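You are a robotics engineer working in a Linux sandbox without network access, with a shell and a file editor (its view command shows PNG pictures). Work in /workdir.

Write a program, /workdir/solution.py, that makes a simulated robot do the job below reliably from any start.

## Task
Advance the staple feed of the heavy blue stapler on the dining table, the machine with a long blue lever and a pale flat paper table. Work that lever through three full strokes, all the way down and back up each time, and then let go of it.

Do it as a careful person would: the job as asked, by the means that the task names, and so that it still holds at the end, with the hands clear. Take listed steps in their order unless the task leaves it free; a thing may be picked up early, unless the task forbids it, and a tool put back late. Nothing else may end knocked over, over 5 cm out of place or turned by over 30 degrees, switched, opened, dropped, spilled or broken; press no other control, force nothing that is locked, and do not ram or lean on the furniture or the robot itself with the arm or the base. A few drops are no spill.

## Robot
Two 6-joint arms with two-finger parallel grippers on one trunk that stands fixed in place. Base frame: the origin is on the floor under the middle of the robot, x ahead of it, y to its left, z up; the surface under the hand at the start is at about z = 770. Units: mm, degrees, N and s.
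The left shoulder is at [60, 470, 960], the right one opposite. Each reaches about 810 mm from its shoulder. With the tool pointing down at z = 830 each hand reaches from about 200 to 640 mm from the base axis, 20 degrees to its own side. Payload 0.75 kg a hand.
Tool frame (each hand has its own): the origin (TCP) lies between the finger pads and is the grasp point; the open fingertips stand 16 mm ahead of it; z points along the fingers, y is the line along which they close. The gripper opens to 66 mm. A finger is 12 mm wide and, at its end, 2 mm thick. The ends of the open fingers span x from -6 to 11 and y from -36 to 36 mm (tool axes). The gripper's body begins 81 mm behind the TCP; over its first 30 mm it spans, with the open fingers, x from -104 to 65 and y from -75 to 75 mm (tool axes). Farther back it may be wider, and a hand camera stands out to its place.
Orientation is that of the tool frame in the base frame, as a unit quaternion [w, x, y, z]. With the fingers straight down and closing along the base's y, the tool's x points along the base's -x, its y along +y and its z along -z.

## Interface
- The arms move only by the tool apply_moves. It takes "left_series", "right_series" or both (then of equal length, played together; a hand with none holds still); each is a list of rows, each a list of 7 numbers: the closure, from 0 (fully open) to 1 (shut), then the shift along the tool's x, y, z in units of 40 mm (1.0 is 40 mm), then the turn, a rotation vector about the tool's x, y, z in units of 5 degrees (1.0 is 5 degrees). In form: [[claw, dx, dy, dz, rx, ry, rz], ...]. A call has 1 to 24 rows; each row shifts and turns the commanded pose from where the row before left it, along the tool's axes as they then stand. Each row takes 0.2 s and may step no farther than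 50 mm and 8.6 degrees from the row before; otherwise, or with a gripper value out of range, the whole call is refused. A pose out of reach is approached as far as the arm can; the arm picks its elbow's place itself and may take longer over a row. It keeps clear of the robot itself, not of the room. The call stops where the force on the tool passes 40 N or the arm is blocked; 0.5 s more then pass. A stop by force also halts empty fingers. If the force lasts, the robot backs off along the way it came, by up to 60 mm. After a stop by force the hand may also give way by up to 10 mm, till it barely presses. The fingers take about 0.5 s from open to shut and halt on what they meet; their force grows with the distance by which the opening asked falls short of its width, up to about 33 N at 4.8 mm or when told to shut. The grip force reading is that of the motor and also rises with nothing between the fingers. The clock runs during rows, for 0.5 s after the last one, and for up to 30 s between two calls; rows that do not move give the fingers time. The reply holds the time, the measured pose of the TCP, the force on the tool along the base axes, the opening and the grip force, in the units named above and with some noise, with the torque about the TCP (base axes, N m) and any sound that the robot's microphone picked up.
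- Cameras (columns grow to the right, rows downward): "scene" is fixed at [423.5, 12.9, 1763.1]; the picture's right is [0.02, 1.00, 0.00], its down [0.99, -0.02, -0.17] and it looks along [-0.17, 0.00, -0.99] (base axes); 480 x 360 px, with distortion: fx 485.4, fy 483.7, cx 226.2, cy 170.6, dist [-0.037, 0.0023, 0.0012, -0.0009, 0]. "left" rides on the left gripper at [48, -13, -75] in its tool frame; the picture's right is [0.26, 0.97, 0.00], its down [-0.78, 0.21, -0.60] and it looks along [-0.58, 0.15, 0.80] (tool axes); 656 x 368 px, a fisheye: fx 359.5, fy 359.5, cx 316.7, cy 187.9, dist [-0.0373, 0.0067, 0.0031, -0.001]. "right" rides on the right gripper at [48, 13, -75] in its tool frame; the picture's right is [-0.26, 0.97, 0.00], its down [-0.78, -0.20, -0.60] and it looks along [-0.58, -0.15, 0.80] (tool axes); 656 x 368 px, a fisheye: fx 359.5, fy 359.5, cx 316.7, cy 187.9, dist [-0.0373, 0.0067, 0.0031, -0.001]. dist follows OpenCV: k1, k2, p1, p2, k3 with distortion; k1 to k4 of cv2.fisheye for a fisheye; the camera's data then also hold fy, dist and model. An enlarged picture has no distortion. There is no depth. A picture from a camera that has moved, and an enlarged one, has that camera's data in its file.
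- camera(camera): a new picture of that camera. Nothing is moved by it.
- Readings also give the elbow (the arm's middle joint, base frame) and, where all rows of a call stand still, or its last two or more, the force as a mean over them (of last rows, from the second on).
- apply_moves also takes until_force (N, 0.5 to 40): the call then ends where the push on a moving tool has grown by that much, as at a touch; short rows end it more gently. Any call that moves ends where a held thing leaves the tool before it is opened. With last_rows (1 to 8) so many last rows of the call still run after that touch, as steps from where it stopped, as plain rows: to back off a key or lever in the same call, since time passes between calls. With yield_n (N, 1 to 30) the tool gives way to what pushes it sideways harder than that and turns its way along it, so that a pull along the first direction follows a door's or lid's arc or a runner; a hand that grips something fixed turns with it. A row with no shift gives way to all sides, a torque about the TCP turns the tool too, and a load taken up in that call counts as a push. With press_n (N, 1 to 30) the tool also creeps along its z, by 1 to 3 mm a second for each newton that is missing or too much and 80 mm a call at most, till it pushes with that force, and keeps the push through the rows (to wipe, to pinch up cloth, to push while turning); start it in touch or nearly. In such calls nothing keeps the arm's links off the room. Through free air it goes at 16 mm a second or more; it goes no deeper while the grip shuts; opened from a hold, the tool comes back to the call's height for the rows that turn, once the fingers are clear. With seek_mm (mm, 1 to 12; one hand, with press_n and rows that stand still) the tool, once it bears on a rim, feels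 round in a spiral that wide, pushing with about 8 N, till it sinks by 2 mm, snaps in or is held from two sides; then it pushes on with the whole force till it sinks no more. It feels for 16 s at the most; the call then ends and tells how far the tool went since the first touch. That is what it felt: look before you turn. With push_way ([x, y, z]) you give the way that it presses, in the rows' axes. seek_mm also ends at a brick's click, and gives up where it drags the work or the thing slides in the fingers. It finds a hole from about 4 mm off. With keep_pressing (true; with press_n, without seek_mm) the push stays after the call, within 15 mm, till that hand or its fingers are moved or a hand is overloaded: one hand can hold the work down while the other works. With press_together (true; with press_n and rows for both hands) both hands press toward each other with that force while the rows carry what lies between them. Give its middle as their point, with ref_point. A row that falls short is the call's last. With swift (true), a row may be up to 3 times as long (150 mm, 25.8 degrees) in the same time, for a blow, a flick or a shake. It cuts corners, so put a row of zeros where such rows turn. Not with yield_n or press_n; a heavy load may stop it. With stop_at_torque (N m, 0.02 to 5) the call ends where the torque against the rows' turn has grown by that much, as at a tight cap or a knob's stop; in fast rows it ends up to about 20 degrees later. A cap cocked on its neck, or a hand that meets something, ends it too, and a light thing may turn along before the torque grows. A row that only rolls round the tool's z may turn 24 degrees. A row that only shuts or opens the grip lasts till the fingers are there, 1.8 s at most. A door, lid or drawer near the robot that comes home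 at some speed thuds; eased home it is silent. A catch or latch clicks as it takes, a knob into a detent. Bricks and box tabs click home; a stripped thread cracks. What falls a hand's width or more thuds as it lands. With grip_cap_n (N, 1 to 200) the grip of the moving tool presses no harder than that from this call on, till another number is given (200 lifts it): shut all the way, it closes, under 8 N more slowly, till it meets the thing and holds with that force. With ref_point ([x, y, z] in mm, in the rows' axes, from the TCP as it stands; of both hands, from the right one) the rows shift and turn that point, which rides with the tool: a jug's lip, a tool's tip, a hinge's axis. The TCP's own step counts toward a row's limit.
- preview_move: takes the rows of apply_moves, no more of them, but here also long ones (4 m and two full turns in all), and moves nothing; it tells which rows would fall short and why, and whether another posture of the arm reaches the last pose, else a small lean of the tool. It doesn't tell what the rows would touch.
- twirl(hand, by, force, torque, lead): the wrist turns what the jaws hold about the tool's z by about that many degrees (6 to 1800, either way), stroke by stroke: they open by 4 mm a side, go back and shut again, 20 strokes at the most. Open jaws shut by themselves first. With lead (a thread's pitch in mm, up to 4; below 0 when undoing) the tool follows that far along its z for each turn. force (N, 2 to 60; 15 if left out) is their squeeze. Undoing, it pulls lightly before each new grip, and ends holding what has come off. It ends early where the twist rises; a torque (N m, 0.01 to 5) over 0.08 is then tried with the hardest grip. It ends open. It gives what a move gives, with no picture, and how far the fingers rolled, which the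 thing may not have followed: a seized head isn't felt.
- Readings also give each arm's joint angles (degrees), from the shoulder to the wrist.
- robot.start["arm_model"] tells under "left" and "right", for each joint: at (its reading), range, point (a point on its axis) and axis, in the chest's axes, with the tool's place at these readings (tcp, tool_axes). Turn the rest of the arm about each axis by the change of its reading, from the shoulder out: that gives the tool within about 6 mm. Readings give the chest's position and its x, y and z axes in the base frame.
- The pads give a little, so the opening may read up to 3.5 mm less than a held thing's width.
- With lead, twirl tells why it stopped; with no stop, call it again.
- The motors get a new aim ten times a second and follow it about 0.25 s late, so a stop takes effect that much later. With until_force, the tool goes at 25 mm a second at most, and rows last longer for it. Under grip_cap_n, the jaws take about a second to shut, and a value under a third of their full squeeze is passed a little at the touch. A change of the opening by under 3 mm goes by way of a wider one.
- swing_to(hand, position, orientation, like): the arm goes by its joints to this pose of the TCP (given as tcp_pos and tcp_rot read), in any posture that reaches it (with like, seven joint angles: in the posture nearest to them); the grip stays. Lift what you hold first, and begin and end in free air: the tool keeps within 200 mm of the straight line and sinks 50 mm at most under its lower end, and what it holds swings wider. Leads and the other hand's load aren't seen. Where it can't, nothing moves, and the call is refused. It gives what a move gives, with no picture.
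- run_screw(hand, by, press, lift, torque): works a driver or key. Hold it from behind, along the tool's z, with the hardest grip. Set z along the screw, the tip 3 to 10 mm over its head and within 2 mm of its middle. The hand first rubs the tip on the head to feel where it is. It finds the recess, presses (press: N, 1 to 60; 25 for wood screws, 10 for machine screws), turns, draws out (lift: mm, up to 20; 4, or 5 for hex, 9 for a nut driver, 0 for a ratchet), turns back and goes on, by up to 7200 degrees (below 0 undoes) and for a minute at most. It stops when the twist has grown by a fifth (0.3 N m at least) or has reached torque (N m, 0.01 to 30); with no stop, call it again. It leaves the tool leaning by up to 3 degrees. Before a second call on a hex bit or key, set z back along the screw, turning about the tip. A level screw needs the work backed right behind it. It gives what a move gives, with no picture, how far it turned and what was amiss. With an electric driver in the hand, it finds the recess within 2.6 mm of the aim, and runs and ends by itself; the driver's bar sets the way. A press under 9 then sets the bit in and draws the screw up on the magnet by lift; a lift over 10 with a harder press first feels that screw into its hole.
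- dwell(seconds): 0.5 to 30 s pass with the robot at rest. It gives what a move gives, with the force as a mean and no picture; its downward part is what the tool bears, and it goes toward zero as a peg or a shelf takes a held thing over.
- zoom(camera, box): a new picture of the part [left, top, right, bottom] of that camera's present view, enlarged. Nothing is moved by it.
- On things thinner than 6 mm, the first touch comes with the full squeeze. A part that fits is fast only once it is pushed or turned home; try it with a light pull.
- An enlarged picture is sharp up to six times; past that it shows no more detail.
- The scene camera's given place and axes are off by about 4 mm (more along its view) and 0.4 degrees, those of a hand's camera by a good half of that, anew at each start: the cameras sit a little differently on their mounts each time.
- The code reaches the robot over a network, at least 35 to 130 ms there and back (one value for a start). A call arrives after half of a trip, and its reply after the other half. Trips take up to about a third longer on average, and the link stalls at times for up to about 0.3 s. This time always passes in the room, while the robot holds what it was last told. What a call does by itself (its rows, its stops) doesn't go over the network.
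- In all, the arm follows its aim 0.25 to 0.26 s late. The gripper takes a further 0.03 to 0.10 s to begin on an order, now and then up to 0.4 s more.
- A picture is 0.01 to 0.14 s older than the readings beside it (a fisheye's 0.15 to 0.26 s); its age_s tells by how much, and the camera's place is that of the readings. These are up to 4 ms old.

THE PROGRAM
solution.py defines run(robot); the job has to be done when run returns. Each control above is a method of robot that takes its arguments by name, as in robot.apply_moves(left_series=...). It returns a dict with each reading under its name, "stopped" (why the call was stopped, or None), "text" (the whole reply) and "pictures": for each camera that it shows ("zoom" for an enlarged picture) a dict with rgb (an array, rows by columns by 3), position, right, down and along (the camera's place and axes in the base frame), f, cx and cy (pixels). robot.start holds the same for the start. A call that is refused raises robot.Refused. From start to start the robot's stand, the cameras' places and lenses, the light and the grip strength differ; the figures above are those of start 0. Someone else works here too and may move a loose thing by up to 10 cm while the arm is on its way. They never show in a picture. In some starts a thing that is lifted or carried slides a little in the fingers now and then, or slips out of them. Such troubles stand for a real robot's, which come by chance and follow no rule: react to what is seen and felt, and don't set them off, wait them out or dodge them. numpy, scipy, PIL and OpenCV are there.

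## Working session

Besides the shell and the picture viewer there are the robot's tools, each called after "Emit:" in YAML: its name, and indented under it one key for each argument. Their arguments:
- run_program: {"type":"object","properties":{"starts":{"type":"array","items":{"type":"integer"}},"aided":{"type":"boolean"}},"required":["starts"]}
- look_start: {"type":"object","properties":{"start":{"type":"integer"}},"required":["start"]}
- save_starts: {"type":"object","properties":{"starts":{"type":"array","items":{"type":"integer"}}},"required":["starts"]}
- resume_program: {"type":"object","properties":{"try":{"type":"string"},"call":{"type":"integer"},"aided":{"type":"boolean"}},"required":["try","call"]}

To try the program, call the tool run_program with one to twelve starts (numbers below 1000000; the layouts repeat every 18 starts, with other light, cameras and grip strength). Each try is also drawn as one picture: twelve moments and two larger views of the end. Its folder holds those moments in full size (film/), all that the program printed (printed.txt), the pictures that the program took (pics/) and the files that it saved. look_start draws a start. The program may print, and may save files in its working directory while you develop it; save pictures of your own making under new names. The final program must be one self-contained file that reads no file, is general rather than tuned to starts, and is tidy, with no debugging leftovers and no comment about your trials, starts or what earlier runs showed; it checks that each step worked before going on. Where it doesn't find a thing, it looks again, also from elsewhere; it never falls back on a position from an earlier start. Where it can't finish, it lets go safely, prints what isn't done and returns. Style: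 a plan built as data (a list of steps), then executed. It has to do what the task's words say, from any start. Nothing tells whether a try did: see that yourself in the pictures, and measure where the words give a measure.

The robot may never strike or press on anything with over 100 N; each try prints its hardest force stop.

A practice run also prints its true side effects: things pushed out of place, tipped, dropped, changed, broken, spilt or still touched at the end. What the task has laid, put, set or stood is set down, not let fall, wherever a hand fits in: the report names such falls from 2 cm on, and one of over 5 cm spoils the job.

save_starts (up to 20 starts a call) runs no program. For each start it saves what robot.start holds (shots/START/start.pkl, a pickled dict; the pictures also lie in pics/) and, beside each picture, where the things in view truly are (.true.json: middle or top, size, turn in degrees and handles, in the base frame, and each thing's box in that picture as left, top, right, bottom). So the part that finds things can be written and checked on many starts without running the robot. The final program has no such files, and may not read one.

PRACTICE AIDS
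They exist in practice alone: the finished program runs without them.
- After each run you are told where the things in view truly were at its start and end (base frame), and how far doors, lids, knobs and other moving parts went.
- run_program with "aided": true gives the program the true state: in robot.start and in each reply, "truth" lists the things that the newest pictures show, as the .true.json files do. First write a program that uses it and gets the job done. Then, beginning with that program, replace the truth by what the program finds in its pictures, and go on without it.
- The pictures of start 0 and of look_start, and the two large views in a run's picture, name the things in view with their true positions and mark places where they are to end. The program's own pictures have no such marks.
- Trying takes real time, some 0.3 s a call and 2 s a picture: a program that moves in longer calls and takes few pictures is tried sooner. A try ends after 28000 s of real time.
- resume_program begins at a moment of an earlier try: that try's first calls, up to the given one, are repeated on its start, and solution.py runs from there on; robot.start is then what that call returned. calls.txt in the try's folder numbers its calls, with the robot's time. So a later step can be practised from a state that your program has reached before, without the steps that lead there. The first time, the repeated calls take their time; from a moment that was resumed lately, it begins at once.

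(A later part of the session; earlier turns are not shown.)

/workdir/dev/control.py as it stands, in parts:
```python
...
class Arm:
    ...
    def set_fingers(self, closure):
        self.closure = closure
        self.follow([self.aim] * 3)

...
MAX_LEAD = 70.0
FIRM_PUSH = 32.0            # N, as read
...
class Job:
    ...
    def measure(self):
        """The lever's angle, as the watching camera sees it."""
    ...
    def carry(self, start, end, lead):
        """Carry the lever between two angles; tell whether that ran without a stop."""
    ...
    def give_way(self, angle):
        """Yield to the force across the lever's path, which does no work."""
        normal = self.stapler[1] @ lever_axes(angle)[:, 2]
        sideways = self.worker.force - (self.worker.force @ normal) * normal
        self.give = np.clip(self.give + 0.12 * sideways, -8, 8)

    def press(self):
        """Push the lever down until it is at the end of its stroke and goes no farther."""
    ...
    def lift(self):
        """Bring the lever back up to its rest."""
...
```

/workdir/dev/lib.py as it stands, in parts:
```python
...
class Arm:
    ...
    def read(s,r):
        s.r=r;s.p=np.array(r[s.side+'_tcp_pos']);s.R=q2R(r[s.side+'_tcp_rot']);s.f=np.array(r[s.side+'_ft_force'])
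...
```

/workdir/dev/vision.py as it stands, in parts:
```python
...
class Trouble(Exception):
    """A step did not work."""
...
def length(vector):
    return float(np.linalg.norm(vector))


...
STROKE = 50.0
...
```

```bash
cd /workdir/dev; wc -l vision.py control.py debug.py; cat vision.py
```

```text
  213 vision.py
  367 control.py
   29 debug.py
  609 total
"""Work the lever of the heavy blue stapler through three full strokes.

The stapler is found by fitting its blue outline to the pictures.  The nearer hand
takes the lever from the side and rolls with it along its arc; the other hand's
camera looks along the hinge and measures the lever at both ends of each stroke.

Units are mm and degrees.  A pose is a pair (position, rotation matrix).
"""
import cv2
import numpy as np
from scipy.spatial.transform import Rotation

X, Y, Z = np.eye(3)


class Trouble(Exception):
    """A step did not work."""


def turn(vector):
    """The matrix of a rotation vector."""
    return Rotation.from_rotvec(vector, degrees=True).as_matrix()


def turn_vector(matrix):
    return Rotation.from_matrix(matrix).as_rotvec(degrees=True)


def length(vector):
    return float(np.linalg.norm(vector))


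def compose(frame, pose):
    """A pose that is given in a frame, as seen from outside that frame."""
    return frame[0] + frame[1] @ pose[0], frame[1] @ pose[1]


# ----------------------------------------------------------------------------------
# The stapler.  Its frame: origin in the lever's hinge, x to the rear, z up.
# The lever's angle counts from its rest (0) down to its lower stop (STROKE).

REST_SLOPE = 62.0
STROKE = 50.0
HINGE_HEIGHT = 101.0
TABLE_Z = 770.0


def prism(profile, half_width):
    return np.array([(x, y, z) for x, z in profile for y in (-half_width, half_width)], float)


def block(x0, x1, z0, z1, half_width, bevel=0.0):
    """The corners of a box with bevelled edges."""
    cuts = bevel * (1 - np.eye(3)) if bevel else [(0, 0, 0)]
    return np.vstack([prism([(x, z) for x in (x0 + a, x1 - a) for z in (z0 + c, z1 - c)],
                            half_width - b) for a, b, c in cuts])


# Convex parts as (corners, is blue); later ones hide earlier ones.
BODY = [
    (block(-39, 78.5, -82.5, -81.5, 23), True),
    (prism([(46, -82), (46, -24.5), (62.5, -24.5), (78.5, -35), (78.5, -82)], 23), True),
    (block(-43, 48.5, -68, -50, 21.5), False),
    (prism([(-43, -50), (-43, -30), (-32.5, -16), (48.5, -16), (48.5, -50)], 21.5), True),
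    (block(-13, 13.5, -16, 7, 21.5), False),
]
SHANK = (block(-33, 0, -5, 7, 14), False)
HANDLE = (block(-174.5, -30.5, -7.5, 12.3, 19, bevel=4), True)
PAD = (block(-167.5, -112, 12.3, 16, 16.5), False)


def lever_axes(angle):
    """The lever's axes in the stapler's frame: -x to its tip, z out of its pad."""
    return turn(Y * (REST_SLOPE - angle))


# ----------------------------------------------------------------------------------
# Seeing

# An open finger in the tool frame, drawn a little too large.
FINGER = np.array([(x, y, 18) for x in (-8, 13) for y in (31, 38)]
                  + [(x, y, -50) for x in (-40, 24) for y in (31, 100)], float)


def project(picture, points):
    """The pixels of points in the base frame."""
    rays = points - picture["position"]
    x, y, z = (rays @ picture[axis] for axis in ("right", "down", "along"))
    if picture.get("model") == "fisheye":
        aside = np.hypot(x, y) + 1e-9
        t = np.minimum(np.arctan2(aside, z), 1.5)
        scale = t * np.polyval([*picture["dist"][::-1], 1], t * t) / aside
        u, v = x * scale, y * scale
    else:
        k1, k2, p1, p2, k3 = picture.get("dist", np.zeros(5))
        x, y = x / np.maximum(z, 1), y / np.maximum(z, 1)
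        r = x * x + y * y
        scale = np.polyval([k3, k2, k1, 1], r)
        u = x * scale + 2 * p1 * x * y + p2 * (r + 2 * x * x)
        v = y * scale + 2 * p2 * x * y + p1 * (r + 2 * y * y)
    return np.stack([picture["f"] * u + picture["cx"],
                     picture.get("fy", picture["f"]) * v + picture["cy"]], axis=-1)


def point_at(picture, pixel, height):
    """Roughly where the ray through a pixel meets a level plane."""
    u, v = (np.asarray(pixel) - (picture["cx"], picture["cy"])) / picture["f"]
    t = np.hypot(u, v) + 1e-9
    depth = t / np.tan(t) if picture.get("model") == "fisheye" else 1.0
    ray = u * picture["right"] + v * picture["down"] + depth * picture["along"]
    return picture["position"] + ray * (height - picture["position"][2]) / min(ray[2], -0.05)


def draw(picture, parts):
    """A mask of convex parts, given as (corners, 0 or 1) and painted in their order."""
    height, width = picture["rgb"].shape[:2]
    canvas = np.zeros((2 * height, 2 * width), np.uint8)
    for corners, value in parts:
        rays = corners - picture["position"]
        ahead = rays.mean(axis=0) / length(rays.mean(axis=0))
        across = np.linalg.svd(ahead[None])[2][1:]
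        flat = rays @ across.T / np.maximum(rays @ ahead, 1)[:, None]
        rim = corners[cv2.convexHull(flat.astype(np.float32), returnPoints=False)[:, 0]]
        edges = np.linspace(rim, np.roll(rim, -1, axis=0), 6, endpoint=False, axis=1)
        pixels = 2 * np.clip(project(picture, edges.reshape(-1, 3)), -2000, 2000) + 0.5
        cv2.fillPoly(canvas, [np.round(16 * pixels).astype(np.int32)], 255 * value, shift=4)
    return cv2.resize(canvas, (width, height), interpolation=cv2.INTER_AREA) / np.float32(255)


class View:
    """A picture reduced to its strong blue, to which the stapler can be fitted.

    A stance is the pair (pose of the stapler, angle of its lever).
    """

    def __init__(self, picture, tool=None):
        self.picture = picture
        rgb = cv2.GaussianBlur(picture["rgb"].astype(np.float32), (0, 0), 0.7)
        tint = (rgb[..., 2] - rgb[..., 0]) / (rgb[..., 2] + rgb[..., 0] + 20)
        self.blue = np.clip((tint - np.percentile(tint, 75) - 0.10) / 0.12, 0, 1)
        sides = () if tool is None else (1, -1)
        self.clear = 1 - draw(picture, [(tool[0] + FINGER * (1, side, 1) @ tool[1].T, 1)
                                        for side in sides])

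    def outline(self, stance):
        """Where the picture would be blue."""
        (hinge, axes), angle = stance
        lever = axes @ lever_axes(angle)
        pad_shows = (self.picture["position"] - hinge) @ lever[:, 2] > PAD[0][:, 2].min()
        moving = [SHANK, HANDLE, PAD] if pad_shows else [SHANK, PAD, HANDLE]
        return draw(self.picture, [(hinge + corners @ frame.T, is_blue)
                                   for parts, frame in ((BODY, axes), (moving, lever))
                                   for corners, is_blue in parts])

    def mismatch(self, stance, level):
        """Outline less picture, halved in size so many times."""
        difference = (self.outline(stance) - self.blue) * self.clear
        for _ in range(level):
            difference = cv2.pyrDown(difference)
        return difference.ravel()

    def overlap(self, stance):
        """How well (0 to 1) the outline agrees with the blue in and around it."""
        outline = self.outline(stance) * self.clear
        if outline.sum() < 200:
            return 0.0
        margin = int(0.3 * np.sqrt(outline.sum())) | 1
        blue = self.blue * self.clear * cv2.dilate(outline, np.ones((margin, margin)))
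        return float(np.minimum(outline, blue).sum() / np.maximum(outline, blue).sum())

    def fit(self, stance_of, guesses, expected, spread, level=4):
        """Refine the best guess, coarse to fine; give the values and their overlap."""
        values = np.array(min(guesses, key=lambda v: length(self.mismatch(stance_of(v), level))),
                          float)
        pull = 2.0 / np.asarray(spread, float)

        def errors(v):
            return np.r_[self.mismatch(stance_of(v), level), pull * (v - expected)]

        while level > 0:
            now, nudge = errors(values), 0.3 * 2 ** level
            for _ in range(8):
                slopes = np.array([errors(values + d) - errors(values - d)
                                   for d in nudge * np.eye(len(values))]) / (2 * nudge)
                step = np.linalg.solve(slopes @ slopes.T, -slopes @ now)
                trial = min((values + k * step for k in (0, 0.5, 1, 2)),
                            key=lambda v: length(errors(v)))
                moved, values, now = length(trial - values), trial, errors(trial)
                if moved < 0.1 * nudge:
                    break
            level -= 1
        return values, self.overlap(stance_of(values))

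    def find_upright(self):
        """Search the picture for the stapler standing on the table: (pose, overlap)."""
        def stance_of(v):
            return (v[:3], turn(Z * v[3])), 0.0

        patches = cv2.dilate((self.blue * self.clear > 0.6).astype(np.uint8), np.ones((7, 7)))
        _, _, stats, middles = cv2.connectedComponentsWithStats(patches)
        areas = stats[1:, cv2.CC_STAT_AREA]
        best = None, 0.0
        for index in np.argsort(-areas)[:5]:
            if areas[index] < 200:
                break
            middle = point_at(self.picture, middles[index + 1], TABLE_Z + HINGE_HEIGHT)
            guesses = [np.r_[middle + (dx, dy, 0), yaw] for yaw in range(-180, 180, 20)
                       for dx in (-40, -20, 0, 20, 40) for dy in (-25, 0, 25)]
            values, overlap = self.fit(stance_of, guesses, np.r_[middle, 0],
                                       (300, 300, 3, 300), level=3)
            if overlap > best[1]:
                best = stance_of(values)[0], overlap
        return best
```

```bash
cd /workdir/dev; cat control.py
```

```text
# ----------------------------------------------------------------------------------
# Moving

def line(start, end, step):
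    """Evenly spaced poses after start, up to end."""
    shift, twist = end[0] - start[0], turn_vector(end[1] @ start[1].T)
    count = max(1, int(np.ceil(max(length(shift), 4 * length(twist)) / step)))
    return [(start[0] + shift * k, turn(twist * k) @ start[1])
            for k in np.arange(1, count + 1) / count]


def gap(first, second):
    """The distance and the angle between two poses."""
    return length(first[0] - second[0]), length(turn_vector(first[1] @ second[1].T))


class Arm:
    """One arm.  Its bias (shift, rotation vector) leads from readings to true poses."""

    def __init__(self, robot, name):
        self.robot, self.name = robot, name
        self.note(robot.start)
        self.aim = self.reading
        self.closure = 0.0
        self.thuds = 0
        self.bias = np.zeros(6)
        picture = robot.start["pictures"][name]
        camera = np.array([picture[axis] for axis in ("right", "down", "along")])
        self.tool_in_camera = (camera @ (self.reading[0] - picture["position"]),
                               turn(turn_vector(camera @ self.reading[1])))

    def note(self, reply):
        w, x, y, z = reply[f"{self.name}_tcp_rot"]
        self.reading = (np.array(reply[f"{self.name}_tcp_pos"], float),
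                        Rotation.from_quat([x, y, z, w]).as_matrix())
        self.width = reply[f"{self.name}_width"]
        self.force = np.array(reply[f"{self.name}_ft_force"], float)

    @property
    def pose(self):
        return self.reading[0] + self.bias[:3], turn(self.bias[3:]) @ self.reading[1]

    def as_read(self, pose):
        return pose[0] - self.bias[:3], turn(-self.bias[3:]) @ pose[1]

    def as_seen(self, pose, bias):
        """Where a thing appears to be for this hand's camera, given the bias."""
        undo = turn(-bias[3:])
        return self.reading[0] + undo @ (pose[0] - self.reading[0] - bias[:3]), undo @ pose[1]

    def follow(self, aims):
        """Command these poses, one a row; tell whether that ran without a stop."""
        for first in range(0, len(aims), 24):
            rows = []
            for aim in aims[first:first + 24]:
                back = self.aim[1].T
                rows.append(np.r_[self.closure, back @ (aim[0] - self.aim[0]) / 40,
                                  turn_vector(back @ aim[1]) / 5].tolist())
                self.aim = aim
            reply = self.robot.apply_moves(**{f"{self.name}_series": rows})
            self.note(reply)
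            self.thuds += "thud" in reply["text"]
            if reply["stopped"] or "out of reach" in reply["text"]:
                self.aim = self.reading
                return False
        return True

    def go(self, pose, step=25.0, within=30.0):
        """Go straight to a true pose through free air, making up for the joints' sag."""
        goal = aim = self.as_read(pose)
        stops = 0
        for _ in range(6):
            if not self.follow(line(self.aim, aim, step)):
                stops, step, aim = stops + 1, step / 2, goal
                if stops == 3:
                    raise Trouble(f"the {self.name} hand is held up")
                continue
            if gap(self.reading, goal)[0] < within:
                return
            aim = aim[0] + 0.7 * (goal[0] - self.reading[0]), goal[1]
        if gap(self.reading, goal)[0] > within + 8:
            raise Trouble(f"the {self.name} hand does not settle at its place")

    def set_fingers(self, closure):
        self.closure = closure
        self.follow([self.aim] * 3)

    def look(self):
        """A view from this hand, taken at rest."""
        self.note(self.robot.dwell(seconds=0.5))
        return View(self.robot.camera(camera=self.name)["pictures"][self.name], self.reading)

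    def sight(self, stapler):
        """Find the bias from how the stapler, with its lever up, looks from this hand."""
        view = self.look()
        right, down = view.picture["right"], view.picture["down"]
        guesses = [self.bias + np.r_[a * right + b * down, 0, 0, 0]
                   for a in range(-60, 61, 15) for b in range(-60, 61, 15)]
        bias, overlap = view.fit(lambda v: (self.as_seen(stapler, v), 0.0),
                                 guesses, self.bias, (12, 12, 12, 3, 3, 3))
        if overlap < MIN_OVERLAP or length(bias[3:]) > 15:
            raise Trouble(f"the {self.name} hand does not see the stapler where it was")
        self.bias = bias


# ----------------------------------------------------------------------------------
# The job

MIN_OVERLAP = 0.55
GRIP_RADIUS = 155.0         # from the hinge to the fingers
GRIP_MIDDLE = 4.0           # the middle of lever and pad, over the lever's axis
HELD_WIDTHS = (17.0, 36.0)  # openings with the lever between the fingers
STAND_OFF = 160.0           # beside the lever, where the whole stapler is in view
TRAVEL_HEIGHT = 240.0       # over the hinge, clear of the lever's tip
SPRING_LEAD = 20.0          # command beyond the lower stop that the spring takes up anyway
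MAX_LEAD = 70.0
FIRM_PUSH = 32.0            # N, as read


def grip_pose(side, angle, back=0.0, lead=0.0):
    """The working hand in the stapler's frame, fingers over and under the lever.

    A lead puts the command beyond the lever.  Under load the soft arm also yields
    toward the hinge and at the wrist, so the lead has shares that make up for that.
    """
    inward, _, normal = lever_axes(angle).T
    position = (-(GRIP_RADIUS + 0.2 * lead) * inward + (GRIP_MIDDLE - lead) * normal
                + back * side * Y)
    axes = np.column_stack([-inward, np.cross(side * Y, inward), -side * Y])
    return position, turn(lead * (0.13 * side * inward - 0.25 * Y)) @ axes


def watch_pose(side):
    """The watching camera in the stapler's frame, the whole stroke between its fingers."""
    position = np.array([-45.0, 315.0 * side, 105.0])
    along = np.array([-55.0, 0.0, 35.0]) - position
    right = np.cross(turn(-18 * Y) @ Z, along)
    axes = np.column_stack([right, np.cross(along, right), along])
    return position, axes / np.linalg.norm(axes, axis=0)


class Job:
    def __init__(self, robot):
        self.robot = robot
        self.arms = {1: Arm(robot, "left"), -1: Arm(robot, "right")}
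        self.side = 1           # of the working hand
        self.stapler = None
        self.angle = 0.0        # of the lever, as last measured
        self.zero = 0.0         # what the watching camera measures with the lever at rest
        self.lead = 0.0         # how far the command lies below the lever's arc
        self.give = np.zeros(3)  # how far the command has given way to sideways force
        self.engaged = False    # whether the fingers may be round the lever

    @property
    def worker(self):
        return self.arms[self.side]

    @property
    def watcher(self):
        return self.arms[-self.side]

    @property
    def holding(self):
        return self.worker.closure == 1 and HELD_WIDTHS[0] < self.worker.width < HELD_WIDTHS[1]

    def grip(self, angle, back=0.0, lead=0.0):
        return compose(self.stapler, grip_pose(self.side, angle, back, lead))

    def scene(self):
        return View(self.robot.camera(camera="scene")["pictures"]["scene"])

    def views(self):
        """Ever more views: from where the hands are, then with the hands drawn aside."""
        for place in (None, (280, 260, 1130), (380, 220, 1130)):
            if place:
                for side, arm in self.arms.items():
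                    arm.go((np.array(place) * (1, side, 1), turn(-25 * side * X) @ turn(180 * Y)))
            yield self.scene()
            for arm in self.arms.values():
                yield arm.look()

    def locate(self):
        for arm in self.arms.values():
            arm.bias = np.zeros(6)
        for view in self.views():
            pose, overlap = view.find_upright()
            if overlap > MIN_OVERLAP:
                self.stapler = pose
                return
        raise Trouble("the stapler is not to be seen")

    def flank(self):
        """Bring a hand to each side of the lever and learn where they truly are."""
        self.side = 1 if self.grip(STROKE / 2)[0][1] > 0 else -1
        camera = compose(self.stapler, watch_pose(-self.side))
        places = [(self.worker, self.grip(0.0, back=STAND_OFF)),
                  (self.watcher, compose(camera, self.watcher.tool_in_camera))]
        for arm, place in places:
            arm.go(self.overhead(place))
        self.check_unmoved()
        for arm, place in places:
            arm.go(place)
        for arm, _ in places:
            arm.sight(self.stapler)
        self.watcher.go(places[1][1])
        self.watcher.sight(self.stapler)
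        self.check_unmoved()
        self.zero = 0.0
        self.zero, self.angle = self.measure(), 0.0

    def overhead(self, pose):
        return np.r_[pose[0][:2], self.stapler[0][2] + TRAVEL_HEIGHT], pose[1]

    def check_unmoved(self):
        pose, overlap = self.scene().find_upright()
        if overlap > MIN_OVERLAP:
            distance, angle = gap(pose, self.stapler)
            if distance > 12 or angle > 5:
                raise Trouble("the stapler has moved")

    def measure(self):
        """The lever's angle, as the watching camera sees it."""
        def stance_of(v):
            shifted = compose(self.stapler, (v[1] * X + v[2] * Z, np.eye(3)))
            return self.watcher.as_seen(shifted, self.watcher.bias), v[0]

        guesses = [(angle, 0, 0) for angle in range(-5, 60, 5)]
        for _ in range(2):
            values, overlap = self.watcher.look().fit(stance_of, guesses, np.zeros(3),
                                                      (1000, 3, 3), level=3)
            if overlap > MIN_OVERLAP and length(values[1:]) < 12:
                self.angle = values[0] - self.zero
                return self.angle
        raise Trouble("the stapler is no longer seen at its place")

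    def take_hold(self):
        hand = self.worker
        for back in (75.0, 0.0):
            self.engaged = back == 0
            before = hand.bias
            hand.go(self.grip(0.0, back), step=12, within=4)
            hand.sight(self.stapler)
            if length((hand.bias - before)[:3]) > 15:
                raise Trouble("the stapler has moved")
        if gap(hand.pose, self.grip(0.0))[0] > 4:
            hand.go(self.grip(0.0), step=6, within=4)
        hand.set_fingers(1.0)
        self.lead, self.give = 0.0, np.zeros(3)
        if not self.holding:
            raise Trouble("the fingers missed the lever")

    def carry(self, start, end, lead):
        """Carry the lever between two angles; tell whether that ran without a stop."""
        hand = self.worker
        travel = GRIP_RADIUS * np.radians(abs(end - start)) + abs(lead - self.lead)
        aims = []
        for a, b in np.linspace((start, self.lead), (end, lead), int(travel / 7) + 3)[1:]:
            position, axes = self.grip(a, lead=b)
            aims.append(hand.as_read((position + self.give * a / STROKE, axes)))
        self.lead = lead
        return hand.follow(line(hand.aim, aims[0], 10) + aims[1:])

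    def give_way(self, angle):
        """Yield to the force across the lever's path, which does no work."""
        normal = self.stapler[1] @ lever_axes(angle)[:, 2]
        sideways = self.worker.force - (self.worker.force @ normal) * normal
        self.give = np.clip(self.give + 0.12 * sideways, -8, 8)

    def press(self):
        """Push the lever down until it is at the end of its stroke and goes no farther."""
        hand = self.worker
        thuds, struck = hand.thuds, False
        deepest, lead_there = 0.0, 0.0
        ran = self.carry(0.0, STROKE, SPRING_LEAD)
        for _ in range(14):
            if not self.holding:
                break
            if self.measure() > deepest + 0.25:
                deepest, lead_there = self.angle, self.lead
            struck = hand.thuds > thuds and deepest > STROKE - 10
            force = length(hand.force)
            stalled = self.lead - lead_there > 7 or force > FIRM_PUSH or not ran
            if (stalled and deepest > STROKE - 2) or self.lead > MAX_LEAD:
                break
            if not ran:
                self.lead = SPRING_LEAD
            self.give_way(STROKE)
            missing = GRIP_RADIUS * np.radians(STROKE - self.angle)
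            more = np.clip(min(1.5 * missing, FIRM_PUSH - force), 4, 10)
            ran = self.carry(STROKE, STROKE, self.lead + more)
        if deepest <= STROKE - 2 and not struck:
            raise Trouble(f"the lever went down by only {deepest:.0f} degrees"
                          if self.holding else "the lever slipped out of the fingers")

    def lift(self):
        """Bring the lever back up to its rest."""
        ran = self.holding and self.carry(self.angle, 0.0, 0.0)
        while self.measure() > 0.4 and ran and self.holding and self.lead > -12:
            ran = self.carry(0.0, 0.0, self.lead - 4)
        if not self.holding:
            raise Trouble("the lever slipped out of the fingers")
        if self.angle > 1.5:
            raise Trouble(f"the lever stays {self.angle:.0f} degrees under its rest")

    def let_go(self):
        """Ease the lever up if it is held down, open the fingers and draw them away."""
        hand = self.worker
        if self.holding and self.angle > 3:
            self.carry(self.angle, 0.0, 0.0)
        if hand.closure:
            hand.set_fingers(0.0)
        if self.engaged:
            if hand.width < 55:
                hand.set_fingers(0.0)
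                raise Trouble("the fingers did not open")
            position, axes = hand.pose
            hand.go((position - STAND_OFF * axes[:, 2], axes), step=15)
            self.engaged = False

    def check_rest(self):
        if abs(self.measure()) > 2:
            raise Trouble(f"the free lever stands at {self.angle:.0f} degrees")

    def raise_hands(self):
        for arm in self.arms.values():
            if self.stapler and arm.pose[0][2] < self.overhead(arm.pose)[0][2] - 25:
                arm.go(self.overhead(arm.pose))


# Steps as (name, action, what to do before it is tried again).
LOOK_ANEW = [Job.let_go, Job.raise_hands, Job.locate]
GRIP_ANEW = [*LOOK_ANEW, Job.flank, Job.take_hold]
PLAN = [
    ("find the stapler", Job.locate, []),
    ("bring the hands beside it", Job.flank, LOOK_ANEW),
    ("take hold of the lever", Job.take_hold, [*LOOK_ANEW, Job.flank]),
    *[(f"stroke {number} {way}", action, GRIP_ANEW) for number in (1, 2, 3)
      for way, action in (("down", Job.press), ("up", Job.lift))],
    ("let go of the lever", Job.let_go, []),
    ("see that the lever stays up", Job.check_rest, []),
    ("raise the hands clear", Job.raise_hands, []),
]
TRIES = 3


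def attempt(job, name, actions):
    """Run actions in their order; tell whether all of them worked."""
    try:
        for action in actions:
            action(job)
    except (Trouble, job.robot.Refused) as trouble:
        print(f"{name}: {trouble}")
        return False
    return True


def run(robot):
    job = Job(robot)
    for index, (name, action, remedy) in enumerate(PLAN):
        tries = [[action]] + [[*remedy, action]] * (TRIES - 1)
        if not any(attempt(job, name, actions) for actions in tries):
            attempt(job, "give up safely", [Job.let_go, Job.raise_hands])
            print("NOT DONE: " + "; ".join(step[0] for step in PLAN[index:]))
            return
        print(f"{name}: done (lever at {job.angle:.1f} degrees)")
```

```bash
cd /workdir/dev; cat debug.py; cat sum.py; cat f.sh; cat t1.py; ls /workdir /workdir/dev
```

```text
# ---- development logging
np.set_printoptions(precision=1, suppress=True, linewidth=200)
_run=run;_S={}
class _R:
    def __init__(s,r): s._r=r
    def __getattr__(s,k):
        f=getattr(s._r,k)
        if k not in('apply_moves','dwell','camera'): return f
        def g(**a):
            r=f(**a)
            t={x['name']:x for x in r.get('truth',[])}
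            if 'heavy stapler lever' in t:_S['lv']=(t['heavy stapler lever']['now'],t['heavy stapler lever']['pivot'])
            _S['r']=r
            e=[l for l in r['text'].split('\n') if not l.startswith(('left_','right_','left joints','right joints','chest','clock','taken','stops so','stopped'))]
            if e or r.get('stopped'): print('   !!',e,str(r.get('stopped'))[:70])
            return r
        return g
_f=Arm.follow
def _follow(s,aims):
    ok=_f(s,aims);r=_S['r'];f=np.array(r[s.name+'_ft_force'])
    print('   mv',s.name,r['clock'],len(aims),'aim',s.aim[0],'err',s.reading[0]-s.aim[0],turn_vector(s.reading[1]@s.aim[1].T),'f',f,'|f|',round(length(f),1),'T',r[s.name+'_torque'],'w',s.width,_S.get('lv'));return ok
Arm.follow=_follow
_fit=View.fit
def _fit2(s,*a,**k):
    v,o=_fit(s,*a,**k);print('   fit',len(v),[round(float(x),2) for x in v],round(o,3),_S.get('lv'));return v,o
View.fit=_fit2
def run(robot):
    _S.clear();_run(_R(robot));print(' \n'*1300)
import sys,re,glob
for d in sorted(glob.glob(f'/workdir/runs/{sys.argv[1]}_*')):
    t=open(d+'/printed.txt').read();out=[];seq=[];fm=0;th=0;ov={3:1,4:1,6:1};b=[];free=0;held=False
    for l in t.split('\n'):
        if m:=re.search(r'\|f\| ([\d.]+)',l): fm=max(fm,float(m[1]))
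        if 'thud' in l: th+=1
        if m:=re.search(r'fit (\d) \[(.*?)\] ([\d.]+) \(?([-\d.]*)',l):
            k=int(m[1])
            if k!=4 or float(m[3])>.5: ov[k]=min(ov[k],float(m[3]))
            if k==3: seq.append(m[4] or m[2].split(',')[0])
        if l and l[0]!=' ':
            if m:=re.match(r'stroke . (\w+): done .*at ([-\d.]+)',l): out.append(f"{'v' if m[1]=='down' else '^'}{','.join(seq)}[m{m[2]} F{fm:.0f}{'T'*th}]")
            elif 'done' not in l or 'NOT' in l: out.append('<<'+l[:90]+'>>')
            else: free=max(free,fm)
            seq=[];fm=0;th=0
        elif '!!' in l and 'thud' not in l: out.append('<'+l[6:110]+'>')
    print(d.split('/')[-1],ov,'freeF',free,'\n  ',' '.join(out).replace('-0.0','0'))
grep -v '^ *$' /workdir/runs/$1/printed.txt | sed -E 's/, \[[0-9.]+, -?[0-9.]+, 87[0-9.]+\]\)/)/; s/ +/ /g; s/aim \[[^]]*\] //' | cut -c1-200
from vision import *
import pickle,json,time,sys
np.set_printoptions(precision=1,suppress=True)
cv2.setNumThreads(1)
for i in range(int(sys.argv[1]),58,2):
    c=pickle.load(open(f'/workdir/shots/{i}/start.pkl','rb'))['pictures']['scene']
    t={a['name']:a for a in json.load(open(f'/workdir/shots/{i}/pics/000_scene.true.json'))['things']}
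    P=np.array(t['heavy stapler lever']['pivot']);t0=time.time()
    pose,ov=View(c).find_upright()
    print(i,pose[0]-P,round(turn_vector(pose[1])[2],1),round(ov,2),round(time.time()-t0,1),end=' | ')
/workdir:
dev
pics
runs
shots
solution.py
start0

/workdir/dev:
a.txt
b.txt
cam.py
col.py
control.py
debug.py
e1.py
e2.py
e3.py
e4.py
f.sh
k1.py
k2.py
k3.py
kin.py
lib.py
sheet.py
sum.py
t1.py
t2.py
t3.py
t4.py
t5.py
t6.py
t7.py
vision.py
```

```bash
cd /workdir/dev; cp control.py control_012.py
python3 - <<'E'
s=open('control.py').read()
old=s[s.index('    def press(self):'):s.index('    def lift(self):')]
new='''    def press(self):
        """Push the lever down until it is at the end of its stroke and goes no farther."""
        hand = self.worker
        thuds, deepest, lead_there = hand.thuds, 0.0, 0.0
        ran = self.carry(0.0, STROKE, SPRING_LEAD)
        for _ in range(14):
            if not self.holding:
                break
            if self.measure() > deepest + 0.25:
                deepest, lead_there = self.angle, self.lead
            force = length(hand.force)
            stalled = self.lead - lead_there > 7
            resisted = force > FIRM_PUSH or not ran
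            margin = 3 if stalled and hand.thuds > thuds else 2
            if ((stalled or resisted) and deepest > STROKE - margin) or self.lead > MAX_LEAD:
                break
            if not ran:
                self.lead = SPRING_LEAD
            self.give_way(STROKE)
            missing = GRIP_RADIUS * np.radians(STROKE - self.angle)
            more = np.clip(min(1.5 * missing, FIRM_PUSH - force), 4, 10)
            ran = self.carry(STROKE, STROKE, self.lead + more)
        struck = hand.thuds > thuds and deepest > STROKE - 10
        if deepest <= STROKE - 2 and not struck:
            raise Trouble(f"the lever went down by only {deepest:.0f} degrees"
                          if self.holding else "the lever slipped out of the fingers")

'''
s=s.replace(old,new)
old=s[s.index('        if hand.closure:\n'):s.index('            position, axes = hand.pose\n')]
new='''        for _ in range(2):
            if hand.closure or hand.width < OPEN_WIDTH:
                hand.set_fingers(0.0)
        if hand.width < OPEN_WIDTH:
            raise Trouble("the fingers did not open")
        if self.engaged:
'''
s=s.replace(old,new)
s=s.replace('''STAND_OFF = 160.0 ''','''OPEN_WIDTH = 55.0           # least opening of fingers that have let go
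STAND_OFF = 160.0 ''')
s=s.replace('''print(f"{name}: done (lever at {job.angle:.1f} degrees)")''','''print(f"{name}: done (lever last seen at {job.angle:.1f} degrees)")''')
open('control.py','w').write(s)
E
diff control_012.py control.py; cat vision.py control.py debug.py > ../solution.py
(python3 t1.py 0 > a.txt &  python3 t1.py 1 > b.txt; wait); cat a.txt b.txt
```

```text
114a115
> OPEN_WIDTH = 55.0           # least opening of fingers that have let go
274,275c275
<         thuds, struck = hand.thuds, False
<         deepest, lead_there = 0.0, 0.0
---
>         thuds, deepest, lead_there = hand.thuds, 0.0, 0.0
282d281
<             struck = hand.thuds > thuds and deepest > STROKE - 10
284,285c283,286
<             stalled = self.lead - lead_there > 7 or force > FIRM_PUSH or not ran
<             if (stalled and deepest > STROKE - 2) or self.lead > MAX_LEAD:
---
>             stalled = self.lead - lead_there > 7
>             resisted = force > FIRM_PUSH or not ran
>             margin = 3 if stalled and hand.thuds > thuds else 2
>             if ((stalled or resisted) and deepest > STROKE - margin) or self.lead > MAX_LEAD:
292a294
>         struck = hand.thuds > thuds and deepest > STROKE - 10
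312,315c314,315
<         if hand.closure:
<             hand.set_fingers(0.0)
<         if self.engaged:
<             if hand.width < 55:
---
>         for _ in range(2):
>             if hand.closure or hand.width < OPEN_WIDTH:
317c317,319
<                 raise Trouble("the fingers did not open")
---
>         if hand.width < OPEN_WIDTH:
>             raise Trouble("the fingers did not open")
>         if self.engaged:
367c369
<         print(f"{name}: done (lever at {job.angle:.1f} degrees)")
---
>         print(f"{name}: done (lever last seen at {job.angle:.1f} degrees)")
0 [-2.6  4.5 -0.1] 0.0 0.77 3.9 | 2 [-3.3 -5.3 -1.3] -0.5 0.79 2.6 | 4 [ 2.1 -1.6 -0. ] 0.1 0.84 2.2 | 6 [ 4.7 -5.5  0. ] -0.5 0.84 1.3 | 8 [-4.2  2.9 -0.1] 0.0 0.83 2.8 | 10 [ 3.9 -5.  -0. ] -1.0 0.88 3.8 | 12 [ 0.5 -2.8 -0.1] 0.0 0.8 1.5 | 14 [-8.5 -3.  -0.1] -0.6 0.78 4.2 | 16 [ 1.1 -5.5 -0.5] -0.0 0.86 2.6 | 18 [ 9.7 -7.5 -0.5] -0.6 0.85 4.3 | 20 [-1.2 -2.8 -0. ] 0.1 0.87 1.2 | 22 [ 5.1 -0.  -0.5] -0.1 0.79 1.6 | 24 [ 2.8 -1.8 -0.3] -0.1 0.87 2.2 | 26 [ 3.3  2.8 -0.8] 0.3 0.83 2.7 | 28 [-9.3  2.1 -0.6] 0.3 0.82 5.7 | 30 [-0.6 -8.8 -0.3] -0.2 0.83 3.1 | 32 [-5.   2.6 -0. ] 0.1 0.86 2.9 | 34 [ 0.1  0.4 -1.1] -0.3 0.69 4.7 | 36 [-6.3 -2.2 -1.4] -0.1 0.85 2.2 | 38 [-8.7  0.3 -0.3] 0.1 0.82 3.6 | 40 [10.2  3.3 -0.1] -0.3 0.79 2.3 | 42 [ 1.6 -6.6 -0. ] -0.6 0.86 3.6 | 44 [ 3.7  0.2 -0. ] 0.3 0.81 3.6 | 46 [ 2.1 -3.5 -0.2] -0.7 0.84 2.1 | 48 [ 2.9  0.8 -0.8] 0.0 0.86 1.3 | 50 [-4.   5.6 -0.2] 0.5 0.81 1.3 | 52 [ 3.  -4.2 -0.1] -0.4 0.8 2.4 | 54 [-2.2 -0.1 -0.8] -0.0 0.85 2.4 | 56 [-3.4 -3.5 -0.7] 0.1 0.78 4.6 | 1 [ 0.7 -6.  -0.1] -0.4 0.83 2.1 | 3 [-3.3  3.5 -0.1] 0.4 0.85 1.3 | 5 [-2.9 -5.9  0.4] 0.3 0.74 3.8 | 7 [-4.4 -5.5  0. ] -0.3 0.89 1.2 | 9 [ 5.1  2.1 -0.5] 1.0 0.69 3.9 | 11 [ 5.4 -0.8  0. ]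 0.4 0.74 1.6 | 13 [ 2.  -4.4 -0.3] -0.1 0.83 1.5 | 15 [ 2.1 -1.1  0.4] -0.4 0.73 3.0 | 17 [ 4.6  4.1 -0. ] 0.5 0.84 1.2 | 19 [-2.4 -2.5  0. ] -0.3 0.85 4.7 | 21 [ 0.5 -2.3 -0.8] -1.1 0.82 2.8 | 23 [ 1.1  3.1 -0.4] 0.7 0.8 1.4 | 25 [ 1.3 -3.1 -0.4] -0.6 0.78 4.0 | 27 [ 0.7  6.5 -0.2] 0.2 0.83 4.2 | 29 [-2.9 -4.9 -0.1] -0.7 0.87 1.4 | 31 [ 3.7  8.  -0.3] 0.5 0.83 2.4 | 33 [ 6.8  0.  -0. ] 0.1 0.87 1.2 | 35 [-1.7  2.8  0.3] 0.5 0.76 3.3 | 37 [-0.7  2.  -0.2] 0.9 0.65 4.3 | 39 [-0.8 -0.5 -1.3] -0.3 0.81 4.1 | 41 [-7.  -7.6 -0.1] -0.4 0.85 2.4 | 43 [-1.2 -3.3 -0. ] -0.6 0.83 2.6 | 45 [-3.4  3.  -0.1] -0.1 0.82 1.0 | 47 [ 7.8  1.3 -0.1] 0.4 0.79 5.0 | 49 [-4.4  6.9 -0.2] 0.7 0.83 3.0 | 51 [ 1.7 -1.1 -0.1] -0.2 0.83 2.5 | 53 [-6.2 -1.9 -0.1] -0.4 0.85 2.2 | 55 [-5.4  3.5 -0. ] -0.7 0.86 2.0 | 57 [-7.3  0.2 -0.9] -0.1 0.65 5.9 | 
```

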